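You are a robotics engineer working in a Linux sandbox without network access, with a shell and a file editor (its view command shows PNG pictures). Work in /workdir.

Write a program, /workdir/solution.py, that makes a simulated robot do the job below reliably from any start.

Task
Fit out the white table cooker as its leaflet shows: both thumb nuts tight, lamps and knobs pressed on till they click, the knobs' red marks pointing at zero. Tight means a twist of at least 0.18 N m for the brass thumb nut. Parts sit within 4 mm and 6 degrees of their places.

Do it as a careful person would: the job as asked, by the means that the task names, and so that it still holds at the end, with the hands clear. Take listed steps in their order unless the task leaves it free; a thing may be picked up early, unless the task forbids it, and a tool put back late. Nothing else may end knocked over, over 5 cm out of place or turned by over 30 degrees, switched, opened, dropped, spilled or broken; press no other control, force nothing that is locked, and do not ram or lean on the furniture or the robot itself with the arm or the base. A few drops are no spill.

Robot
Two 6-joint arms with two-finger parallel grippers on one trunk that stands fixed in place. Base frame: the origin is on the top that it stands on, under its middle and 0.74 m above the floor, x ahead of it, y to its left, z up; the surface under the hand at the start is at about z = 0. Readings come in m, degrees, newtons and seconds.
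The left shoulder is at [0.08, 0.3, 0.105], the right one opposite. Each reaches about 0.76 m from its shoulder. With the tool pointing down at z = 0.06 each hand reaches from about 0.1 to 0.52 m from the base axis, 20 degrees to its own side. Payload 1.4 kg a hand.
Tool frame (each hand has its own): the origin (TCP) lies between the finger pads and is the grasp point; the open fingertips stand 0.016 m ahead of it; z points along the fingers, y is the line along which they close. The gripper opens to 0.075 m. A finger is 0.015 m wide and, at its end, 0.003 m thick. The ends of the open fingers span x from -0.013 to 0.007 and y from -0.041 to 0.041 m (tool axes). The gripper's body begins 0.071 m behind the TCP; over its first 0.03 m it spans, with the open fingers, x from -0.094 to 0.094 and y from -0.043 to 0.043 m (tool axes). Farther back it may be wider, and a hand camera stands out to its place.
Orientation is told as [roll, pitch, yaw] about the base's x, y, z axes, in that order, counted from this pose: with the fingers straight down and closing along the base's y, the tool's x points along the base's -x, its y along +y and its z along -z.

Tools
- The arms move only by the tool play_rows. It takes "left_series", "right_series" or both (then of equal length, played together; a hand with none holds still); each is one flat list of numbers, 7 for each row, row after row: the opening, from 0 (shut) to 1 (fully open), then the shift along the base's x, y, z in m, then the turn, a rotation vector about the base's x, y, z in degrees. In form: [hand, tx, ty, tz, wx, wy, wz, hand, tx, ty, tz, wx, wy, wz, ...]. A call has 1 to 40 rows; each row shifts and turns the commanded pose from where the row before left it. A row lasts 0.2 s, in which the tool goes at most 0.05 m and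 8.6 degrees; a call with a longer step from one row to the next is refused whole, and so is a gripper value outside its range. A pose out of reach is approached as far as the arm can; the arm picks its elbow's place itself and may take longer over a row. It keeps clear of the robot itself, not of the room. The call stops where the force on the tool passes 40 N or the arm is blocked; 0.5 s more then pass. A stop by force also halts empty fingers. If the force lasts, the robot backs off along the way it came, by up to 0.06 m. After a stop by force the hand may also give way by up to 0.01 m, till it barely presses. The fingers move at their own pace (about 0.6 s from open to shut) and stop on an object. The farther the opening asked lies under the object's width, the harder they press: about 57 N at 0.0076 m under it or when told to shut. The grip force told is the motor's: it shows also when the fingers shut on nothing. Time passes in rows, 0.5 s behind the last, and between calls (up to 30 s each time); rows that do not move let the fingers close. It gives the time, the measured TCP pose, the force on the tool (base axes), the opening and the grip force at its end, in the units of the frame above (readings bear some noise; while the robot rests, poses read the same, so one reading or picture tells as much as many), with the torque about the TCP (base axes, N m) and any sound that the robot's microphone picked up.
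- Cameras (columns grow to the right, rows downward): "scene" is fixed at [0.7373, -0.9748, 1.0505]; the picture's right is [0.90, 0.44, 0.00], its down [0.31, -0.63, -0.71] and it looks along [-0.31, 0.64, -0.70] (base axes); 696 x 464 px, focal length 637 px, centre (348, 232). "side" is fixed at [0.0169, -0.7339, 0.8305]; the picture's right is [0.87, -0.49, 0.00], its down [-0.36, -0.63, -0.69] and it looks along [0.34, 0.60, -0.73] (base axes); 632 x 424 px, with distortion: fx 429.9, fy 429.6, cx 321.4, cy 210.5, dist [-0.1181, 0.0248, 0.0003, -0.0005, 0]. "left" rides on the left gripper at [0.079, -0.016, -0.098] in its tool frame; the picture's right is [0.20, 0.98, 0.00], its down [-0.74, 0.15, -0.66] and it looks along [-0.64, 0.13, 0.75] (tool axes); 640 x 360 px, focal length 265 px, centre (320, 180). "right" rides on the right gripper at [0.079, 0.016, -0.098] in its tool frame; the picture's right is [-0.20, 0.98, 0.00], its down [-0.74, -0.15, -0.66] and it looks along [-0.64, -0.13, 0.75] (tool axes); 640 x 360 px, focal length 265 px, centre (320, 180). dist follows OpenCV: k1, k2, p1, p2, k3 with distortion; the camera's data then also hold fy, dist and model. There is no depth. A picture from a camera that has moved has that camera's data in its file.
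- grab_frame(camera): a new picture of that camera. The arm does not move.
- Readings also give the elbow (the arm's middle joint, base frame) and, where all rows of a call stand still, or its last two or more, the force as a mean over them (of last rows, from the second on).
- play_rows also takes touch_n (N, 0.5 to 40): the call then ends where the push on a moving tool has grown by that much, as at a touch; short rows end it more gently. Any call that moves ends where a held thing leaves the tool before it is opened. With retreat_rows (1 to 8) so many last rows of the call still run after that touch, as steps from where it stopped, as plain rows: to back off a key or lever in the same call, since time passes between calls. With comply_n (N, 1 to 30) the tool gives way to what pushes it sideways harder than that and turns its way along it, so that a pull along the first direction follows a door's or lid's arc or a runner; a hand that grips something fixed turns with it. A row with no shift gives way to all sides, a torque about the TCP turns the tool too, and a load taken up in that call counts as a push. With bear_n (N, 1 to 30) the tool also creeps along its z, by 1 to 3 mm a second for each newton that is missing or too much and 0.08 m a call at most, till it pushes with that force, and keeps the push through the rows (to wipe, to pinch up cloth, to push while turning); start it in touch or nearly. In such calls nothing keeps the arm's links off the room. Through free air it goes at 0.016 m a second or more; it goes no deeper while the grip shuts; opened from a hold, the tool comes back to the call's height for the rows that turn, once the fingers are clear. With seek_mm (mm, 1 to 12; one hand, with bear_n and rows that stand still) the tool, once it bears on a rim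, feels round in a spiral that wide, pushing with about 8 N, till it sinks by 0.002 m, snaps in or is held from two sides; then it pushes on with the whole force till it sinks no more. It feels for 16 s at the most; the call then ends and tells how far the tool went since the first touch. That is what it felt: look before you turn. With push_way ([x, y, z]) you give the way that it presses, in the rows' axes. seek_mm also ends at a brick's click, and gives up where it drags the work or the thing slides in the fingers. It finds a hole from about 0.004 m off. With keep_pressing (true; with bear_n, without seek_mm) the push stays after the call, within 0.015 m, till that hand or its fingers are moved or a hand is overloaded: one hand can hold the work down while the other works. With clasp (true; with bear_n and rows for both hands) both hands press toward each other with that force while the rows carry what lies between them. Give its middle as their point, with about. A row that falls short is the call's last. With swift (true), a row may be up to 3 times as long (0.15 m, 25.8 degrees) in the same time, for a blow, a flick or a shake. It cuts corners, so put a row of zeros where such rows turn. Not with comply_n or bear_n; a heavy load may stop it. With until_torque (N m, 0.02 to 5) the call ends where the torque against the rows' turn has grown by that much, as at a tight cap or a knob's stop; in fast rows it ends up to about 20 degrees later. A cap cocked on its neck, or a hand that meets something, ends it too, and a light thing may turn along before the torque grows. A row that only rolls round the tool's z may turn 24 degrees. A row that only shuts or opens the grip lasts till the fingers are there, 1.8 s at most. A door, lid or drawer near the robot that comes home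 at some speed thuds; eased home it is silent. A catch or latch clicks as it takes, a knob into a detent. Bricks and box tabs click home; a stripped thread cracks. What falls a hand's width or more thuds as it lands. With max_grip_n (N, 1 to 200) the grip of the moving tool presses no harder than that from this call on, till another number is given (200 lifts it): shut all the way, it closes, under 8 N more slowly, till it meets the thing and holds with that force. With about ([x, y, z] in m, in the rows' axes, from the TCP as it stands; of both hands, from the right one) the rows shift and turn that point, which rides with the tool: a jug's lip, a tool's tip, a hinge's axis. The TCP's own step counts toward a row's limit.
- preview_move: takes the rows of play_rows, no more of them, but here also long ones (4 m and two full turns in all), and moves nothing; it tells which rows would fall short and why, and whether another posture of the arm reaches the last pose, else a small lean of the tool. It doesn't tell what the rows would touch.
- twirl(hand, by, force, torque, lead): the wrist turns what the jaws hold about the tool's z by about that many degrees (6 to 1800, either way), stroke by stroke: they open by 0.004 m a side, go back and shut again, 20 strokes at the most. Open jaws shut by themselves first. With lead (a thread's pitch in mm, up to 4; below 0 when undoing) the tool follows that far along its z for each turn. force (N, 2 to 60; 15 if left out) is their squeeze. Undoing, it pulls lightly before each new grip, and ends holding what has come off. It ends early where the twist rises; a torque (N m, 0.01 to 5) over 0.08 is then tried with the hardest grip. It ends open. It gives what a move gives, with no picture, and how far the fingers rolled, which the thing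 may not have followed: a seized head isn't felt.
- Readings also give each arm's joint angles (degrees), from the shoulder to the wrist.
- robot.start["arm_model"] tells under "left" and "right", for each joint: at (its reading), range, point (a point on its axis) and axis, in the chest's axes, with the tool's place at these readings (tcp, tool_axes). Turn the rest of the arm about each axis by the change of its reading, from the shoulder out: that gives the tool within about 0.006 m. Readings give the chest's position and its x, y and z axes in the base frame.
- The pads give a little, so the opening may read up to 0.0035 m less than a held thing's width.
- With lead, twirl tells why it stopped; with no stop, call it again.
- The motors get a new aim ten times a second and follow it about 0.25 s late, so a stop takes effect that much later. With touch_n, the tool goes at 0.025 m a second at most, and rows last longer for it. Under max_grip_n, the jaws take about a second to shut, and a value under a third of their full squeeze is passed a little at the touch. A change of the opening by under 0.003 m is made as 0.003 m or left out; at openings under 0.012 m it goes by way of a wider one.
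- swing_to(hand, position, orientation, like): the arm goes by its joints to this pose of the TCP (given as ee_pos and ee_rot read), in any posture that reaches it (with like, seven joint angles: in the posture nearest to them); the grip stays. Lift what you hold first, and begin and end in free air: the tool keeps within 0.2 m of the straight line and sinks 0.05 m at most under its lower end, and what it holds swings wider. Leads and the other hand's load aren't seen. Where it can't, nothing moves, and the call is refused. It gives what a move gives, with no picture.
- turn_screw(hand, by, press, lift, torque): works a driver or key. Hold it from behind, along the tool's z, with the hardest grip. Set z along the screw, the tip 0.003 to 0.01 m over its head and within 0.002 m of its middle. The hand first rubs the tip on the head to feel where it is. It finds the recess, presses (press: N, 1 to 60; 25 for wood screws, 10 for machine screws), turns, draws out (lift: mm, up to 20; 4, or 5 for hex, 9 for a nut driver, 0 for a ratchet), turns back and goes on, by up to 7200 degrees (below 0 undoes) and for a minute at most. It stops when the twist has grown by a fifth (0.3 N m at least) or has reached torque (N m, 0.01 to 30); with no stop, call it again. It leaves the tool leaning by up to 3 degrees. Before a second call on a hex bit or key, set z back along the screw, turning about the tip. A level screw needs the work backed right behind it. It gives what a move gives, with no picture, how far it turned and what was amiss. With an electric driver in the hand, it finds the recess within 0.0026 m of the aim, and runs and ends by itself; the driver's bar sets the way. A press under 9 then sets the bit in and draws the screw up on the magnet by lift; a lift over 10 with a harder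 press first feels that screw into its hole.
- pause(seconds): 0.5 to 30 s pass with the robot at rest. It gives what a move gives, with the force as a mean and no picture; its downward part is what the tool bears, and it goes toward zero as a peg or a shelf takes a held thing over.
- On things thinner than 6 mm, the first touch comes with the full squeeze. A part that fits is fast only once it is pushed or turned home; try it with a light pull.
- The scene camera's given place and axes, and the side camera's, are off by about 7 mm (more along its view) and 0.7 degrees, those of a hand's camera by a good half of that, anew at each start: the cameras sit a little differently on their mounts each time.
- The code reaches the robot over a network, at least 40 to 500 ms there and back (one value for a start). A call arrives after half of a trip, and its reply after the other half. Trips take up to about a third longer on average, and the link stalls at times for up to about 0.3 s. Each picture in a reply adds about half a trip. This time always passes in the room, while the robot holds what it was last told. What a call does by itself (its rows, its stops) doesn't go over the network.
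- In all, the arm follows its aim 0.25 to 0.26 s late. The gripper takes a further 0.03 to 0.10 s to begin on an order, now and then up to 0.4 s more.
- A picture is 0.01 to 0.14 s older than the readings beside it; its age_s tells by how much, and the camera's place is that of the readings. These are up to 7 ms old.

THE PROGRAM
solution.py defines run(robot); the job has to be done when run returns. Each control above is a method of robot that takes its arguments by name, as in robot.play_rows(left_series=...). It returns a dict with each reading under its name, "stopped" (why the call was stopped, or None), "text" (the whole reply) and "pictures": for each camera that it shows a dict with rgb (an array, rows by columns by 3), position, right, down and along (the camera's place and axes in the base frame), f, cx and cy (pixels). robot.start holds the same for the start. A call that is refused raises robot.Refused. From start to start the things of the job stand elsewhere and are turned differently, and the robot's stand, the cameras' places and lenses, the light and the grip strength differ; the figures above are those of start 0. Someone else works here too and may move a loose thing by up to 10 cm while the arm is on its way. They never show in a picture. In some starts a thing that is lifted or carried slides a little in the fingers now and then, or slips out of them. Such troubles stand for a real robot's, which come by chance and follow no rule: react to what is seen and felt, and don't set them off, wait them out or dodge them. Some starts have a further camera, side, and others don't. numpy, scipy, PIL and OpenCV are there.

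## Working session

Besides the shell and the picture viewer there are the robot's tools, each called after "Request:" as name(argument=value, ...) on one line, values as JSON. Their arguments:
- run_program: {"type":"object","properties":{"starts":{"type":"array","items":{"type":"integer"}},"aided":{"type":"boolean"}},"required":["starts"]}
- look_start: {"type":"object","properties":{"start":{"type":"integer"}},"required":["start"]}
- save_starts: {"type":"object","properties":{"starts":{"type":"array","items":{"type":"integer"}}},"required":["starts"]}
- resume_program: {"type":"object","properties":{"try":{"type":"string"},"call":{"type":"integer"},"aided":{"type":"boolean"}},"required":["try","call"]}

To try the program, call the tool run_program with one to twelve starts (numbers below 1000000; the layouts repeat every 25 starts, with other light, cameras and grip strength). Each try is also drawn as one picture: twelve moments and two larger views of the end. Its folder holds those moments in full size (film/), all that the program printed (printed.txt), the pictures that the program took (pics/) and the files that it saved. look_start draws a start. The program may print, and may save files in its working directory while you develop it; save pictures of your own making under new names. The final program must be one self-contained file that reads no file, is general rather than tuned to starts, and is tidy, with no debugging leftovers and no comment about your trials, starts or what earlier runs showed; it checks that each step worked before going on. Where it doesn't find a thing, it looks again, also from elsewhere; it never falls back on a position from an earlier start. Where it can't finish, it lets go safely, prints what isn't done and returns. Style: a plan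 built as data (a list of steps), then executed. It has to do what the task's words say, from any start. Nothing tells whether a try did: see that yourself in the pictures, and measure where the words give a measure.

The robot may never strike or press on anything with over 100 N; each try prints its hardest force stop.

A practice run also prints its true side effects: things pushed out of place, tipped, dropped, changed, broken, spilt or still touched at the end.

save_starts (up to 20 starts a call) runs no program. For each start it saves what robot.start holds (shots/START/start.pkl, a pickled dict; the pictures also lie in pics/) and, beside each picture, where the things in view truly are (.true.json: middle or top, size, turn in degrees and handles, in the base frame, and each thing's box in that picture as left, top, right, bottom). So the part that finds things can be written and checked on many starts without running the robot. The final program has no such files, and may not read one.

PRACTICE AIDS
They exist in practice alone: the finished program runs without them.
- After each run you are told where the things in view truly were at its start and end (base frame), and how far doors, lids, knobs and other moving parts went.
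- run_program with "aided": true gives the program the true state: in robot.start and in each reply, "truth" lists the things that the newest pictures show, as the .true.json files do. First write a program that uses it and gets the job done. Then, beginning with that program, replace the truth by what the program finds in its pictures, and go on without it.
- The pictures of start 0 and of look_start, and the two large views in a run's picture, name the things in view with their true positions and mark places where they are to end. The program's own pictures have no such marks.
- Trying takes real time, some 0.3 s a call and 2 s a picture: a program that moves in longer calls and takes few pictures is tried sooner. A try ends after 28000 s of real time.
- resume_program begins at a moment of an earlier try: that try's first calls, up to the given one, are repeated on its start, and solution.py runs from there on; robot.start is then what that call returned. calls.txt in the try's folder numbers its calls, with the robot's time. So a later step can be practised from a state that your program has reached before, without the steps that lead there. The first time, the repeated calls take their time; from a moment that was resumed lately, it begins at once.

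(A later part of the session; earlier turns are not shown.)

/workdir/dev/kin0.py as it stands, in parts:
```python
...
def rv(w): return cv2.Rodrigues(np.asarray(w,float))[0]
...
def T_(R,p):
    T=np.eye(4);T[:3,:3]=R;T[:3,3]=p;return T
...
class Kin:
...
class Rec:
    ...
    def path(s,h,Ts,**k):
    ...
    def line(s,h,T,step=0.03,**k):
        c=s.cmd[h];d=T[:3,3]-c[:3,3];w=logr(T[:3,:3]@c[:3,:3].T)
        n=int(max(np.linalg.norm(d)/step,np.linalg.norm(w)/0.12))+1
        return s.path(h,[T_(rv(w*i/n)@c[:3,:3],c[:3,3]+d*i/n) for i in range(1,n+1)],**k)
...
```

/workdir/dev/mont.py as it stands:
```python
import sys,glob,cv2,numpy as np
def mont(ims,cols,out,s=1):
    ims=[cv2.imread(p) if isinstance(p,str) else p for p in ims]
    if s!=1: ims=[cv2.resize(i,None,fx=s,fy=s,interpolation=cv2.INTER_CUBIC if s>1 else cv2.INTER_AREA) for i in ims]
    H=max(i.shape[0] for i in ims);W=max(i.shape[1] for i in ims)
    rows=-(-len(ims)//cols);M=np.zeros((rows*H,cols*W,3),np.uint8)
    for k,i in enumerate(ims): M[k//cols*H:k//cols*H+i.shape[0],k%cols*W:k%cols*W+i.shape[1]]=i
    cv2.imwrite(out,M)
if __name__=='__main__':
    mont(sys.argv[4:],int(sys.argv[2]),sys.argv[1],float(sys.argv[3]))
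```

Request:
run_program(starts=[0,1,3,5,8,11])

```text
start 0: the program ran to its end; ended at 128 s after 83 calls; force stops 0; side effects: none; picture: runs/006_start0/film.png
truly, at the start (base frame, m): table cooker pan middle [0.335, -0.005, 0.027], turned 88.0 degrees; support spring middle [0.277, -0.455, 0.01], turned 159.0 degrees; support spring middle [0.41, -0.377, 0.018], turned 119.0 degrees; support spring middle [0.465, -0.37, 0.018], turned -118.0 degrees; cooker element middle [0.229, -0.345, 0.023], turned 180.0 degrees; energy regulator middle [0.463, 0.388, 0.032], turned 111.0 degrees; support spring middle [0.368, -0.355, 0.018], turned -138.0 degrees; support spring middle [0.349, -0.421, 0.018], turned 59.0 degrees; support spring middle [0.449, -0.426, 0.018], turned 131.0 degrees; cooker element middle [0.24, 0.39, 0.023], turned -92.0 degrees; energy regulator middle [0.449, 0.328, 0.032], turned 90.0 degrees; porcelain terminal block middle [0.436, 0.266, 0.018], turned 138.0 degrees; suppressor capacitor middle [0.303, 0.255, 0.019], turned -132.0 degrees; control panel middle [0.131, -0.01, 0.026], turned 90.0 degrees; brass thumb nut middle [0.359, 0.244, 0.015], turned -90.0 degrees; control knob middle [0.381, 0.354, 0.017], turned 90.0 degrees
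truly, at the end (base frame, m): table cooker pan middle [0.335, -0.005, 0.027], turned 88.0 degrees; support spring middle [0.277, -0.455, 0.01], turned 159.0 degrees; support spring middle [0.41, -0.377, 0.018], turned 119.0 degrees; support spring middle [0.465, -0.37, 0.018], turned -118.0 degrees; cooker element middle [0.229, -0.345, 0.023], turned 180.0 degrees; energy regulator middle [0.463, 0.388, 0.032], turned 111.0 degrees; support spring middle [0.368, -0.355, 0.018], turned -138.0 degrees; support spring middle [0.349, -0.421, 0.018], turned 59.0 degrees; support spring middle [0.449, -0.426, 0.018], turned 131.0 degrees; cooker element middle [0.24, 0.39, 0.023], turned -92.0 degrees; energy regulator middle [0.449, 0.328, 0.032], turned 90.0 degrees; porcelain terminal block middle [0.436, 0.266, 0.018], turned 138.0 degrees; suppressor capacitor middle [0.303, 0.255, 0.019], turned -132.0 degrees; control panel middle [0.131, -0.01, 0.026], turned 90.0 degrees; brass thumb nut middle [0.359, 0.244, 0.015], turned -90.0 degrees; control knob middle [0.381, 0.354, 0.017], turned 90.0 degrees
122.70561218261719

start 1: the program ran to its end; ended at 125 s after 83 calls; force stops 0; side effects: none; picture: runs/006_start1/film.png
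truly, at the start (base frame, m): table cooker pan middle [0.346, 0.056, 0.027], turned 90.0 degrees; support spring middle [0.398, -0.417, 0.007], turned 174.0 degrees; support spring middle [0.355, -0.347, 0.018], turned -158.0 degrees; support spring middle [0.431, -0.298, 0.018], turned 26.0 degrees; cooker element middle [0.229, -0.295, 0.023], turned 180.0 degrees; energy regulator middle [0.462, 0.465, 0.032], turned -52.0 degrees; support spring middle [0.493, -0.343, 0.007], turned 88.0 degrees; support spring middle [0.357, -0.202, 0.018], turned -101.0 degrees; support spring middle [0.358, -0.29, 0.018], turned 177.0 degrees; cooker element middle [0.229, 0.38, 0.023], turned 180.0 degrees; energy regulator middle [0.454, 0.401, 0.032], turned -170.0 degrees; porcelain terminal block middle [0.456, 0.304, 0.018], turned 90.0 degrees; suppressor capacitor middle [0.275, 0.513, 0.008], turned -2.0 degrees; control panel middle [0.14, 0.016, 0.026], turned 86.0 degrees; brass thumb nut middle [0.406, 0.304, 0.015], turned 150.0 degrees; control knob middle [0.381, 0.404, 0.017], turned 90.0 degrees
truly, at the end (base frame, m): table cooker pan middle [0.346, 0.056, 0.027], turned 90.0 degrees; support spring middle [0.398, -0.417, 0.007], turned 174.0 degrees; support spring middle [0.355, -0.347, 0.018], turned -158.0 degrees; support spring middle [0.431, -0.298, 0.018], turned 26.0 degrees; cooker element middle [0.229, -0.295, 0.023], turned 180.0 degrees; energy regulator middle [0.462, 0.465, 0.032], turned -52.0 degrees; support spring middle [0.493, -0.343, 0.007], turned 88.0 degrees; support spring middle [0.357, -0.202, 0.018], turned -101.0 degrees; support spring middle [0.358, -0.29, 0.018], turned 177.0 degrees; cooker element middle [0.229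, 0.38, 0.023], turned 180.0 degrees; energy regulator middle [0.454, 0.401, 0.032], turned -170.0 degrees; porcelain terminal block middle [0.456, 0.304, 0.018], turned 90.0 degrees; suppressor capacitor middle [0.275, 0.513, 0.008], turned -2.0 degrees; control panel middle [0.14, 0.016, 0.026], turned 86.0 degrees; brass thumb nut middle [0.406, 0.304, 0.015], turned 150.0 degrees; control knob middle [0.381, 0.404, 0.017], turned 90.0 degrees
125.79356956481934

start 3: the program ran to its end; ended at 106 s after 83 calls; force stops 0; side effects: none; picture: runs/006_start3/film.png
truly, at the start (base frame, m): table cooker pan middle [0.333, 0.004, 0.027], turned 90.0 degrees; support spring middle [0.311, -0.455, 0.01], turned -78.0 degrees; support spring middle [0.212, -0.455, 0.01], turned -12.0 degrees; support spring middle [0.425, -0.33, 0.018], turned -44.0 degrees; cooker element middle [0.229, -0.345, 0.023], turned 180.0 degrees; energy regulator middle [0.449, 0.402, 0.032], turned 90.0 degrees; support spring middle [0.408, -0.442, 0.018], turned -12.0 degrees; support spring middle [0.361, -0.306, 0.018], turned 96.0 degrees; support spring middle [0.353, -0.463, 0.007], turned 2.0 degrees; cooker element middle [0.229, 0.33, 0.023], turned 180.0 degrees; energy regulator middle [0.449, 0.328, 0.032], turned 90.0 degrees; porcelain terminal block middle [0.456, 0.254, 0.018], turned 90.0 degrees; suppressor capacitor middle [0.407, 0.248, 0.019], turned 90.0 degrees; control panel middle [0.134, -0.002, 0.026], turned 90.0 degrees; brass thumb nut middle [0.359, 0.244, 0.015], turned -90.0 degrees; control knob middle [0.381, 0.354, 0.017], turned 90.0 degrees
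truly, at the end (base frame, m): table cooker pan middle [0.333, 0.004, 0.027], turned 90.0 degrees; support spring middle [0.311, -0.455, 0.01], turned -78.0 degrees; support spring middle [0.212, -0.455, 0.01], turned -12.0 degrees; support spring middle [0.425, -0.33, 0.018], turned -44.0 degrees; cooker element middle [0.229, -0.345, 0.023], turned 180.0 degrees; energy regulator middle [0.449, 0.402, 0.032], turned 90.0 degrees; support spring middle [0.408, -0.442, 0.018], turned -12.0 degrees; support spring middle [0.361, -0.306, 0.018], turned 96.0 degrees; support spring middle [0.353, -0.463, 0.007], turned 2.0 degrees; cooker element middle [0.229, 0.33, 0.023], turned 180.0 degrees; energy regulator middle [0.449, 0.328, 0.032], turned 90.0 degrees; porcelain terminal block middle [0.456, 0.254, 0.018], turned 90.0 degrees; suppressor capacitor middle [0.407, 0.248, 0.019], turned 90.0 degrees; control panel middle [0.134, -0.002, 0.026], turned 90.0 degrees; brass thumb nut middle [0.359, 0.244, 0.015], turned -90.0 degrees; control knob middle [0.381, 0.354, 0.017], turned 90.0 degrees
113.58949422836304

start 5: the program ran to its end; ended at 121 s after 83 calls; force stops 0; side effects: none; picture: runs/006_start5/film.png
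truly, at the start (base frame, m): table cooker pan middle [0.326, -0.01, 0.027], turned 90.0 degrees; support spring middle [0.378, -0.338, 0.018], turned 31.0 degrees; support spring middle [0.369, -0.454, 0.01], turned -36.0 degrees; support spring middle [0.447, -0.323, 0.018], turned -90.0 degrees; cooker element middle [0.229, -0.345, 0.023], turned 180.0 degrees; energy regulator middle [0.483, 0.373, 0.03], turned 150.0 degrees; support spring middle [0.454, -0.455, 0.01], turned -154.0 degrees; support spring middle [0.371, -0.394, 0.018], turned 140.0 degrees; support spring middle [0.468, -0.382, 0.018], turned 40.0 degrees; cooker element middle [0.229, 0.33, 0.023], turned 180.0 degrees; energy regulator middle [0.472, 0.316, 0.032], turned -171.0 degrees; porcelain terminal block middle [0.456, 0.254, 0.018], turned 90.0 degrees; suppressor capacitor middle [0.407, 0.248, 0.019], turned 90.0 degrees; control panel middle [0.131, -0.01, 0.026], turned 90.0 degrees; brass thumb nut middle [0.359, 0.244, 0.015], turned -90.0 degrees; control knob middle [0.37, 0.348, 0.017], turned -159.0 degrees
truly, at the end (base frame, m): table cooker pan middle [0.326, -0.01, 0.027], turned 90.0 degrees; support spring middle [0.378, -0.338, 0.018], turned 31.0 degrees; support spring middle [0.369, -0.454, 0.01], turned -36.0 degrees; support spring middle [0.447, -0.323, 0.018], turned -90.0 degrees; cooker element middle [0.229, -0.345, 0.023], turned 180.0 degrees; energy regulator middle [0.483, 0.373, 0.03], turned 150.0 degrees; support spring middle [0.454, -0.455, 0.01], turned -154.0 degrees; support spring middle [0.371, -0.394, 0.018], turned 140.0 degrees; support spring middle [0.468, -0.382, 0.018], turned 40.0 degrees; cooker element middle [0.229,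 0.33, 0.023], turned 180.0 degrees; energy regulator middle [0.472, 0.316, 0.032], turned -171.0 degrees; porcelain terminal block middle [0.456, 0.254, 0.018], turned 90.0 degrees; suppressor capacitor middle [0.407, 0.248, 0.019], turned 90.0 degrees; control panel middle [0.131, -0.01, 0.026], turned 90.0 degrees; brass thumb nut middle [0.359, 0.244, 0.015], turned -90.0 degrees; control knob middle [0.37, 0.348, 0.017], turned -159.0 degrees
122.54167628288269

start 8: the program ran to its end; ended at 115 s after 83 calls; force stops 0; side effects: none; picture: runs/006_start8/film.png
truly, at the start (base frame, m): table cooker pan middle [0.337, -0.011, 0.027], turned 90.0 degrees; support spring middle [0.413, -0.419, 0.018], turned -40.0 degrees; support spring middle [0.475, -0.371, 0.018], turned 129.0 degrees; support spring middle [0.349, -0.247, 0.018], turned 43.0 degrees; cooker element middle [0.229, -0.345, 0.023], turned 180.0 degrees; energy regulator middle [0.491, 0.432, 0.029], turned -153.0 degrees; support spring middle [0.449, -0.464, 0.007], turned -8.0 degrees; support spring middle [0.254, -0.224, 0.007], turned -178.0 degrees; support spring middle [0.336, -0.455, 0.01], turned -47.0 degrees; cooker element middle [0.229, 0.33, 0.023], turned -180.0 degrees; energy regulator middle [0.419, 0.278, 0.032], turned 43.0 degrees; porcelain terminal block middle [0.5, 0.237, 0.011], turned 82.0 degrees; suppressor capacitor middle [0.463, 0.381, 0.019], turned -17.0 degrees; control panel middle [0.133, -0.027, 0.026], turned 95.0 degrees; brass thumb nut middle [0.359, 0.244, 0.015], turned -90.0 degrees; control knob middle [0.388, 0.365, 0.017], turned 125.0 degrees
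truly, at the end (base frame, m): table cooker pan middle [0.337, -0.011, 0.027], turned 90.0 degrees; support spring middle [0.413, -0.419, 0.018], turned -40.0 degrees; support spring middle [0.475, -0.371, 0.018], turned 129.0 degrees; support spring middle [0.349, -0.247, 0.018], turned 43.0 degrees; cooker element middle [0.229, -0.345, 0.023], turned 180.0 degrees; energy regulator middle [0.491, 0.432, 0.029], turned -153.0 degrees; support spring middle [0.449, -0.464, 0.007], turned -8.0 degrees; support spring middle [0.254, -0.224, 0.007], turned -178.0 degrees; support spring middle [0.336, -0.455, 0.01], turned -47.0 degrees; cooker element middle [0.229, 0.33, 0.023], turned -180.0 degrees; energy regulator middle [0.419, 0.278, 0.032], turned 43.0 degrees; porcelain terminal block middle [0.5, 0.237, 0.011], turned 82.0 degrees; suppressor capacitor middle [0.463, 0.381, 0.019], turned -17.0 degrees; control panel middle [0.133, -0.027, 0.026], turned 95.0 degrees; brass thumb nut middle [0.359, 0.244, 0.015], turned -90.0 degrees; control knob middle [0.388, 0.365, 0.017], turned 125.0 degrees
113.9416389465332

start 11: the program ran to its end; ended at 119 s after 83 calls; force stops 0; side effects: none; picture: runs/006_start11/film.png
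truly, at the start (base frame, m): table cooker pan middle [0.34, -0.013, 0.027], turned 91.0 degrees; support spring middle [0.393, -0.334, 0.018], turned 59.0 degrees; support spring middle [0.376, -0.444, 0.018], turned 90.0 degrees; support spring middle [0.444, -0.228, 0.007], turned -1.0 degrees; cooker element middle [0.229, -0.345, 0.023], turned 180.0 degrees; energy regulator middle [0.449, 0.402, 0.032], turned 90.0 degrees; support spring middle [0.471, -0.355, 0.018], turned -148.0 degrees; support spring middle [0.392, -0.248, 0.018], turned -13.0 degrees; support spring middle [0.355, -0.39, 0.018], turned 165.0 degrees; cooker element middle [0.229, 0.33, 0.023], turned 180.0 degrees; energy regulator middle [0.449, 0.328, 0.032], turned 90.0 degrees; porcelain terminal block middle [0.484, 0.235, 0.016], turned -136.0 degrees; suppressor capacitor middle [0.407, 0.248, 0.019], turned 90.0 degrees; control panel middle [0.14, 0.014, 0.026], turned 91.0 degrees; brass thumb nut middle [0.352, 0.212, 0.012], turned -7.0 degrees; control knob middle [0.381, 0.354, 0.017], turned 90.0 degrees
truly, at the end (base frame, m): table cooker pan middle [0.34, -0.013, 0.027], turned 91.0 degrees; support spring middle [0.393, -0.334, 0.018], turned 59.0 degrees; support spring middle [0.376, -0.444, 0.018], turned 90.0 degrees; support spring middle [0.444, -0.228, 0.007], turned -1.0 degrees; cooker element middle [0.229, -0.345, 0.023], turned 180.0 degrees; energy regulator middle [0.449, 0.402, 0.032], turned 90.0 degrees; support spring middle [0.471, -0.355, 0.018], turned -148.0 degrees; support spring middle [0.392, -0.248, 0.018], turned -13.0 degrees; support spring middle [0.355, -0.39, 0.018], turned 165.0 degrees; cooker element middle [0.229, 0.33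, 0.023], turned 180.0 degrees; energy regulator middle [0.449, 0.328, 0.032], turned 90.0 degrees; porcelain terminal block middle [0.484, 0.235, 0.016], turned -136.0 degrees; suppressor capacitor middle [0.407, 0.248, 0.019], turned 90.0 degrees; control panel middle [0.14, 0.014, 0.026], turned 91.0 degrees; brass thumb nut middle [0.352, 0.212, 0.012], turned -7.0 degrees; control knob middle [0.381, 0.354, 0.017], turned 90.0 degrees
123.59760046005249
```

```bash
cd /workdir; ls runs; tail -n2 runs/*/printed.txt | cut -c1-200 | tail -22
```

```text
003_start1
004_start0
005_start0
006_start0
006_start1
006_start11
006_start3
006_start5
006_start8
pic 1.1599757671356201 ['stopped', 'text', 'taken', 'truth', 'pictures'] taken
{'stopped': None, 'text': 'left hand would fall short: row 1, 2 (row 1: joint 4 at its end (1 is at the shoulder); short by 0.047 m and 0.0 degrees; no clear posture reaches the last pose from here)',

==> runs/005_start0/printed.txt <==

==> runs/006_start0/printed.txt <==
122.70561218261719

==> runs/006_start1/printed.txt <==
125.79356956481934

==> runs/006_start11/printed.txt <==
123.59760046005249

==> runs/006_start3/printed.txt <==
113.58949422836304

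==> runs/006_start5/printed.txt <==
122.54167628288269

==> runs/006_start8/printed.txt <==
113.9416389465332
```

```bash
cd /workdir; python3 dev/mont.py v/a.png 4 0.6 $(ls runs/006_start0/pics/*right.png | tail -20); python3 dev/mont.py v/b.png 4 0.6 $(ls runs/006_start3/pics/*left.png | tail -20); ls runs/006_start0/pics/*right.png | tail -20 | xargs -n1 basename | tr '\n' ' '
```

```text
002_right.png 004_right.png 007_right.png 009_right.png 011_right.png 014_right.png 016_right.png 019_right.png 021_right.png 024_right.png 026_right.png 029_right.png 031_right.png 034_right.png 036_right.png 039_right.png 041_right.png 044_right.png 046_right.png 049_right.png 
```

View /workdir/v/a.png

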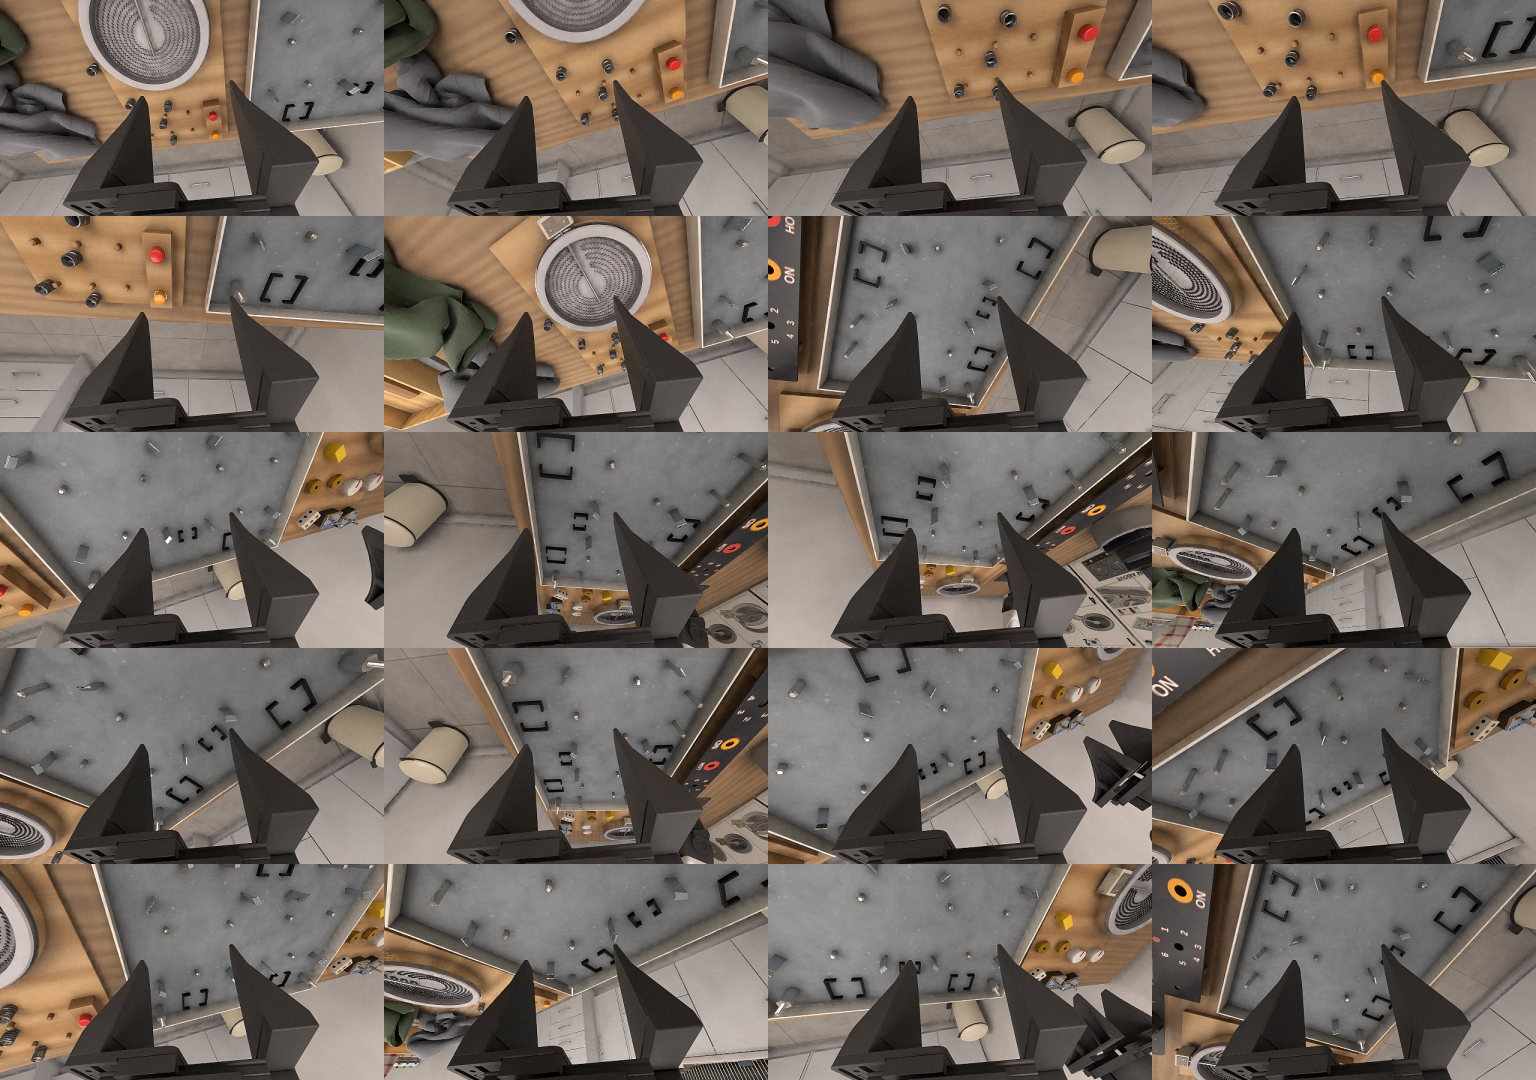

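```bash
cd /workdir; cat > dev/data.py <<'E'
import sys; sys.path.insert(0,'/workdir/dev')
from kin0 import *
from mont import mont
import glob,json
np.set_printoptions(precision=4,suppress=True,linewidth=170)
F=264.7
def load(d):
    log=pickle.load(open(d+'/log.pkl','rb'));st=log[0][2];out=[];last=st;prev=st
    kin={h:Kin(st,h) for h in('left','right')}
    for i,(n,k,r) in enumerate(log):
        if 't' in r: prev=last;last=r
        for h,p in r.get('pictures',{}).items():
            if h in kin:
                C=T_(np.c_[p['right'],p['down'],p['along']],p['position']);u,_,v=np.linalg.svd(C[:3,:3]);C[:3,:3]=u@v
                out.append(dict(h=h,im=p['rgb'],C=C,q=np.radians(np.array(last[h+'_joint angles'])[J]),qprev=np.radians(np.array(prev[h+'_joint angles'])[J]),r=last,i=i))
    return st,kin,out
def proj(C,X):
    c=(np.asarray(X)-C[:3,3])@C[:3,:3];z=np.maximum(c[...,2:],1e-3)
    return c[...,:2]/z*F+[319.5,179.5]
def rect(im,C,P,xr,yr,z,res):
    xs=np.arange(xr[0],xr[1],res);ys=np.arange(yr[0],yr[1],res)
    X,Y=np.meshgrid(xs,ys,indexing='ij');W=np.stack([X,Y,X*0+z],-1)@P[:3,:3].T+P[:3,3]
    uv=proj(C,W).astype(np.float32)
    return cv2.remap(im,uv[...,0],uv[...,1],cv2.INTER_CUBIC)
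def bgr(i): return np.ascontiguousarray(i[...,::-1])
def pantrue(s):
    t=[t for t in json.load(open(f'/workdir/shots/{s}/pics/000_scene.true.json'))['things'] if 'pan' in t['name']][0]
    return T_(rv([0,0,np.radians(t['yaw']-90)]),[*t['centre'][:2],0])
E
cat > /tmp/t.py <<'E'
import sys; sys.path.insert(0,'/workdir/dev')
from data import *
st,kin,V=load('runs/006_start0');P=pantrue(0)
ims=[]
for k in(8,18,19,16):
    v=[v for v in V if v['h']=='right'][k+1]
    im=bgr(rect(v['im'],v['C'],P,(-.17,.17),(-.23,.23),0.003,0.0006))
    for g in np.arange(-.2,.21,.05):
        cv2.line(im,(int((g+.23)/.0006),0),(int((g+.23)/.0006),1000),(0,255,255),1);cv2.line(im,(0,int((g+.17)/.0006)),(1000,int((g+.17)/.0006)),(0,255,255),1)
    ims.append(im)
mont(ims,2,'v/a.png')
E
python3 /tmp/t.py
```

```text
(no output)
```

View /workdir/v/a.png

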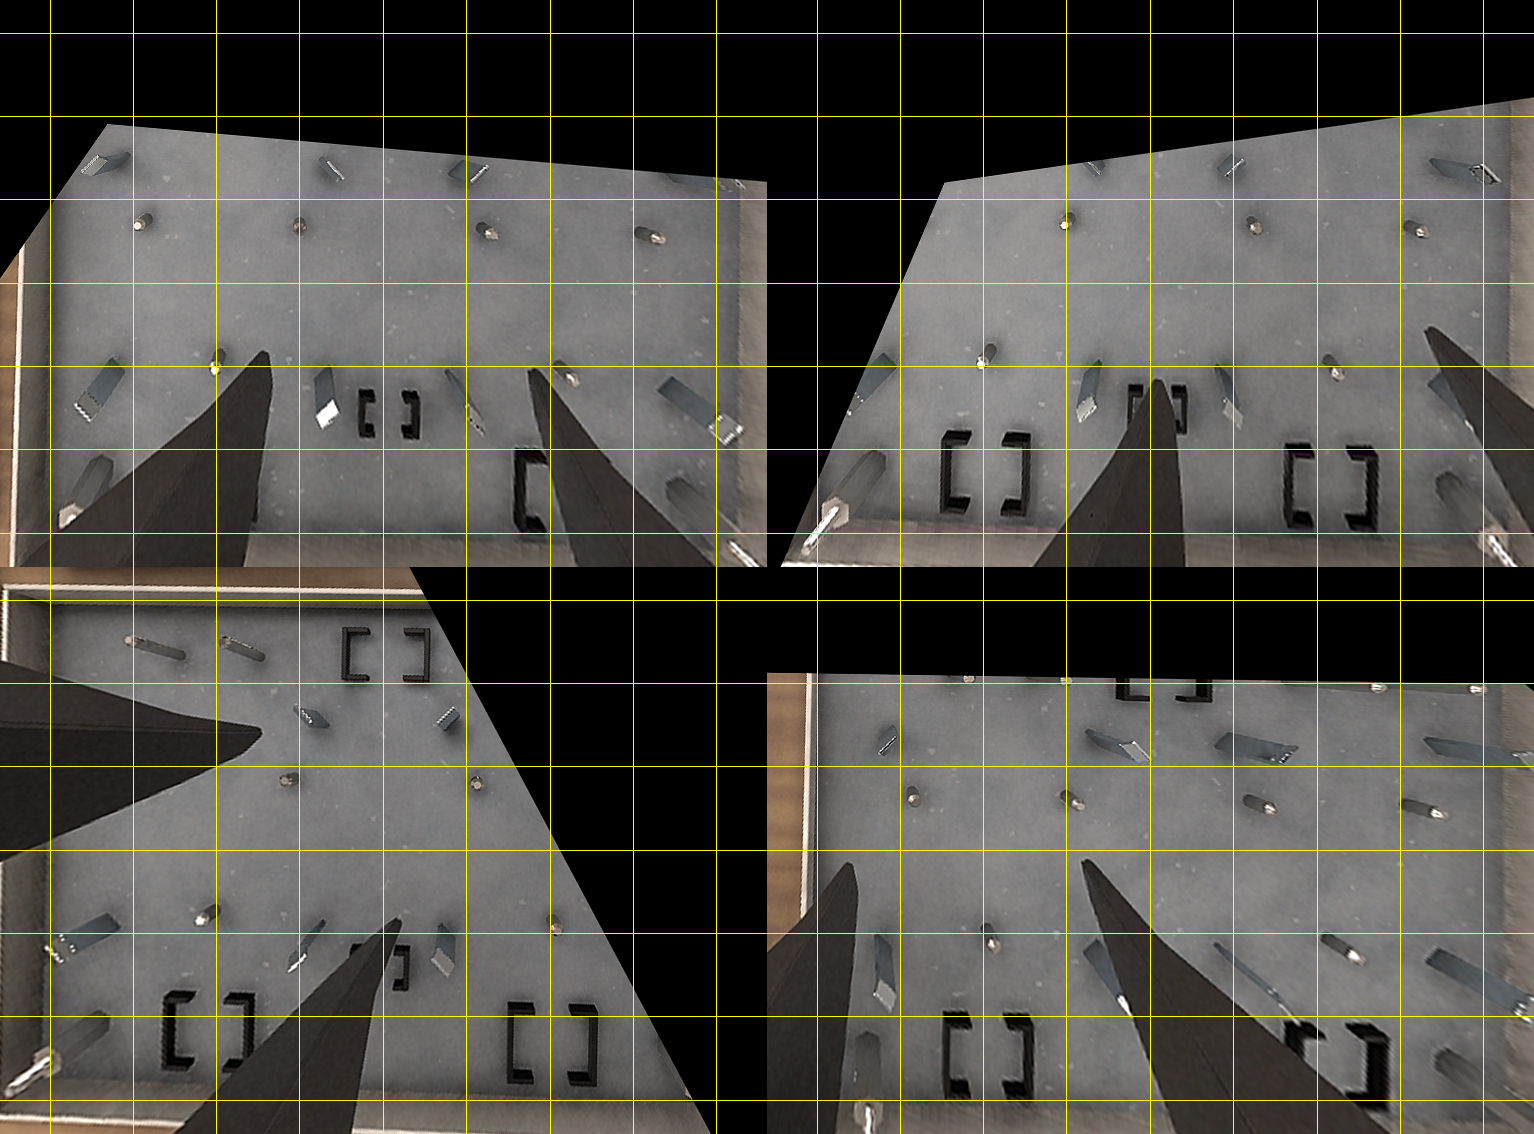

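```bash
cd /workdir; cat > /tmp/t.py <<'E'
import sys; sys.path.insert(0,'/workdir/dev')
from data import *
allv=[]
for s in(0,3,5,8,11):
    st,kin,V=load(f'runs/006_start{s}');P=pantrue(s)
    for v in V:
        g=cv2.cvtColor(v['im'],cv2.COLOR_RGB2GRAY).astype(float)
        v['P']=P;v['sharp']=np.abs(cv2.Laplacian(cv2.GaussianBlur(g,(0,0),.7),cv2.CV_64F)).mean();v['s']=s;allv.append(v)
ims=[]
for X in [(.112,-.1,.005),(.076,0,.005),(-.118,0,.005),(.112,-.168,.03),(.049,-.16,.02),(.043,-.1,.008),(-.117,-.124,.02)]:
    c=[]
    for v in allv:
        for m in(1,-1):
            W=v['P'][:3,:3]@(np.array(X)*[1,m,1])+v['P'][:3,3];u=proj(v['C'],W);d=(W-v['C'][:3,3])@v['C'][:3,2]
            if 50<u[0]<590 and 40<u[1]<125 and d>0: c.append((d,u,v))
            if X[1]==0:break
    c.sort(key=lambda a:a[0])
    for d,u,v in c[:5]:
        ims.append(cv2.resize(bgr(cv2.getRectSubPix(v['im'],(100,70),tuple(u))),None,fx=3,fy=3,interpolation=cv2.INTER_CUBIC))
mont(ims,5,'v/a.png')
E
python3 /tmp/t.py
```

```text
(no output)
```

View /workdir/v/a.png

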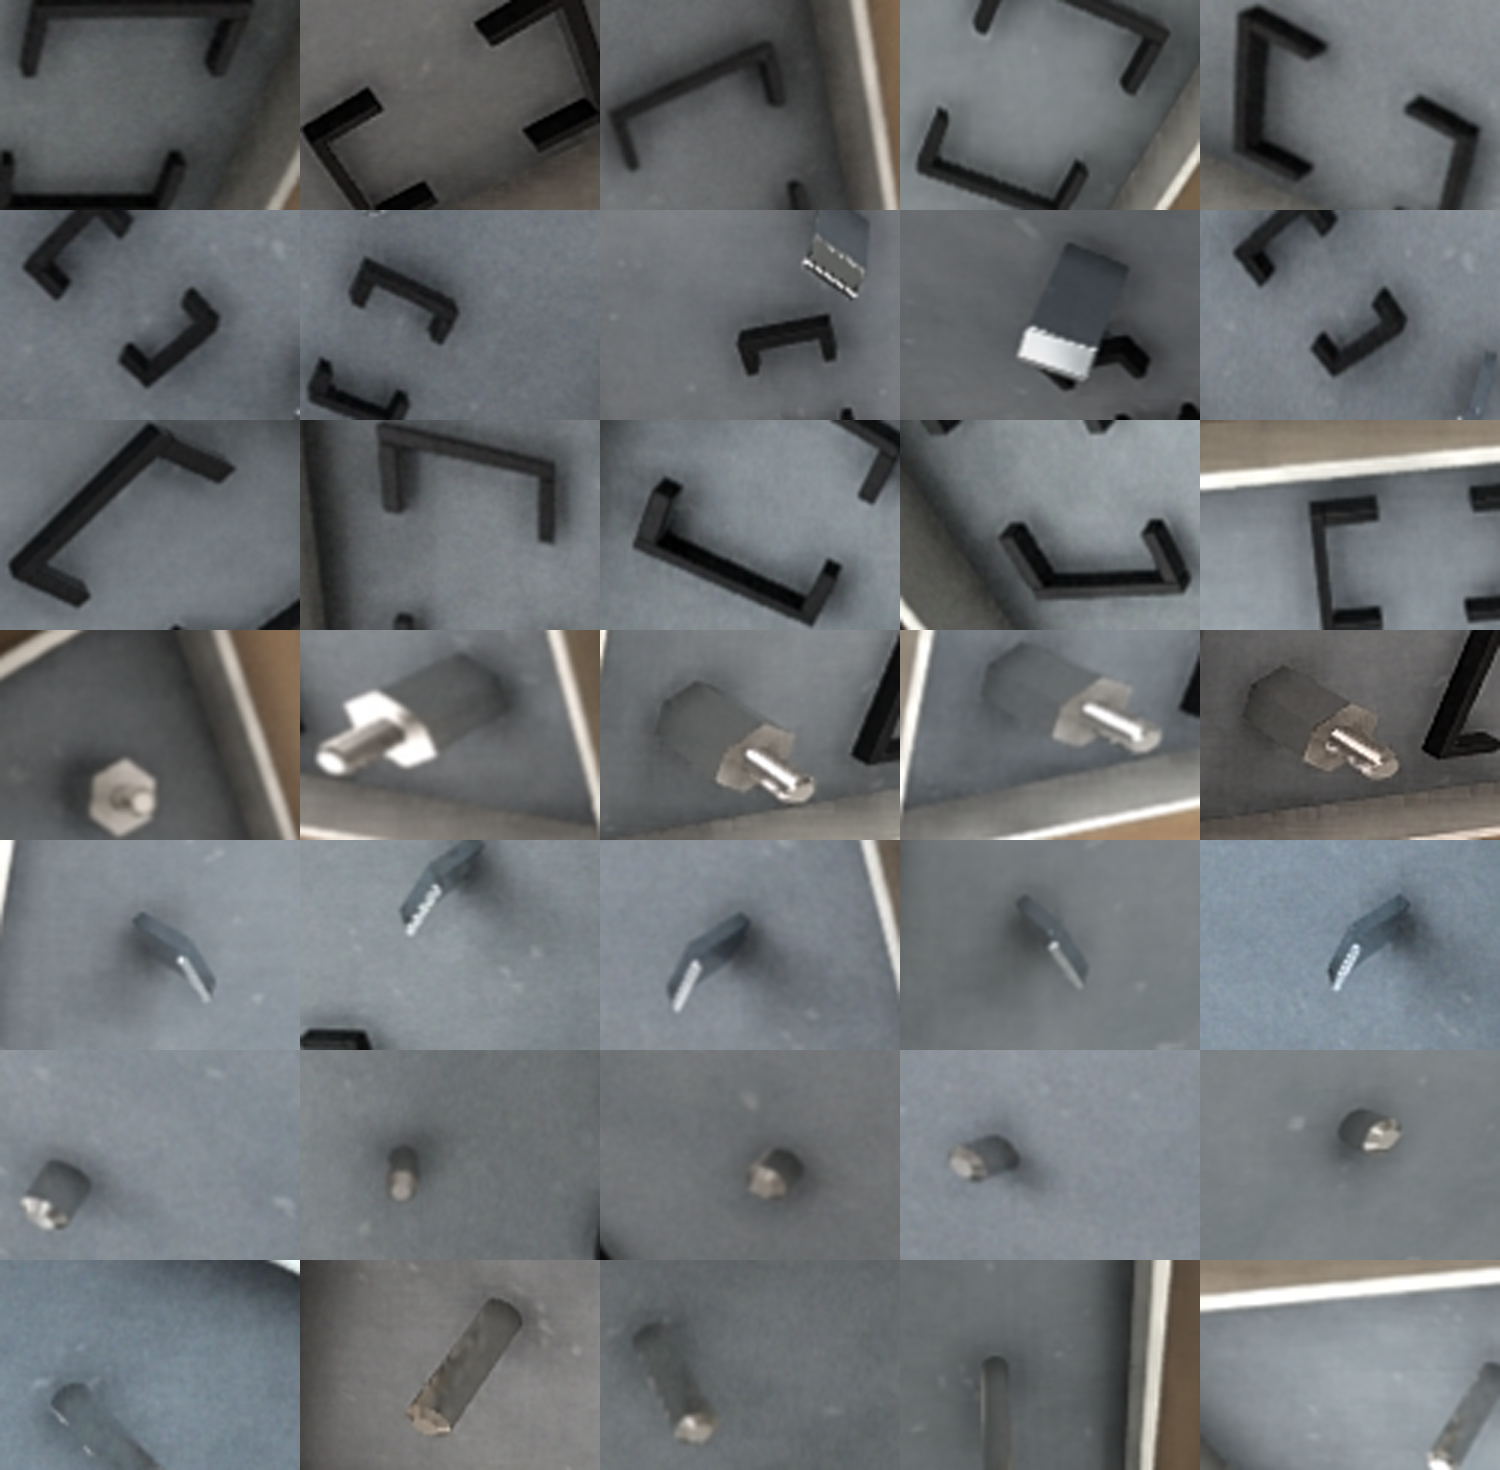

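```bash
cd /workdir; cat > /tmp/t.py <<'E'
import sys; sys.path.insert(0,'/workdir/dev')
from data import *
allv=[]
for s in(0,1,3,5,8,11):
    st,kin,V=load(f'runs/006_start{s}');P=pantrue(s)
    if s in(0,8):
      for v in [v for v in V if v['h']=='right'][:12]:
        uv=proj(v['C'],P[:3,3]+[0.01,-.05,0]).astype(int)
        print(s,v['im'][280:300,190:225].mean((0,1)).round(),v['im'].mean((0,1)).round(),v['im'][uv[1]-4:uv[1]+4,uv[0]-4:uv[0]+4].mean((0,1)).round() if 5<uv[0]<630 and 5<uv[1]<140 else '')
    for v in V: v['s']=s;allv.append(v)
ims=[]
def near(X,s,n):
    c=[]
    for v in allv:
        if v['s']!=s: continue
        u=proj(v['C'],X);d=(X-v['C'][:3,3])@v['C'][:3,2]
        if 50<u[0]<590 and 30<u[1]<135 and d>0: c.append((d,u,v))
    c.sort(key=lambda a:a[0])
    for d,u,v in c[:n]: ims.append(cv2.resize(bgr(cv2.getRectSubPix(v['im'],(100,80),tuple(u))),None,fx=3,fy=3,interpolation=cv2.INTER_CUBIC))
for s,X,n in [(3,(.449,.328,.03),2),(11,(.449,.402,.03),2),(8,(.419,.278,.03),2),(8,(.491,.432,.03),1),(8,(.5,.237,.011),1),(3,(.456,.254,.018),1),(11,(.352,.212,.012),2),(3,(.359,.244,.015),1),(3,(.381,.354,.017),1),(3,(.381,.43,.017),1),(1,(.275,.513,.008),1),(8,(.449,-.464,.007),1),(8,(.413,-.419,.018),1),(0,(.368,-.355,.018),1),(5,(.36,-.26,.018),1),(5,(.5,-.3,.008),1),(0,(.15,-.345,.02),1),(3,(.15,.33,.02),1),(3,(.43,-.22,.02),2)]:
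    near(np.array(X),s,n)
mont(ims,5,'v/a.png')
E
python3 /tmp/t.py
```

```text
0 [30. 27. 24.] [127. 109.  94.] 
0 [32. 28. 26.] [120. 108.  98.] [129. 127. 128.]
0 [31. 28. 25.] [118. 102.  88.] 
0 [30. 26. 23.] [116.  99.  85.] 
0 [29. 25. 22.] [118. 101.  87.] 
0 [30. 27. 24.] [128. 113. 100.] 
0 [34. 30. 27.] [123. 108.  93.] 
0 [36. 33. 31.] [108. 100.  95.] 
0 [26. 23. 22.] [108. 101.  95.] 
0 [35. 32. 30.] [120. 111. 103.] [134. 133. 133.]
0 [30. 26. 23.] [103.  95.  88.] [124. 124. 125.]
0 [32. 29. 27.] [113. 105.  98.] [140. 139. 140.]
8 [26. 25. 24.] [122. 112.  99.] 
8 [29. 28. 26.] [122. 117. 109.] [125. 131. 134.]
8 [29. 28. 26.] [119. 110.  97.] 
8 [32. 31. 28.] [130. 118. 104.] 
8 [29. 28. 26.] [130. 119. 104.] 
8 [28. 27. 25.] [129. 120. 109.] 
8 [29. 27. 26.] [118. 110.  97.] 
8 [33. 32. 31.] [106. 105. 102.] [134. 142. 145.]
8 [29. 27. 25.] [102. 101.  97.] 
8 [26. 26. 24.] [115. 111. 104.] [116. 122. 124.]
8 [31. 30. 27.] [114. 111. 105.] 
8 [28. 26. 25.] [100.  97.  92.] 
```

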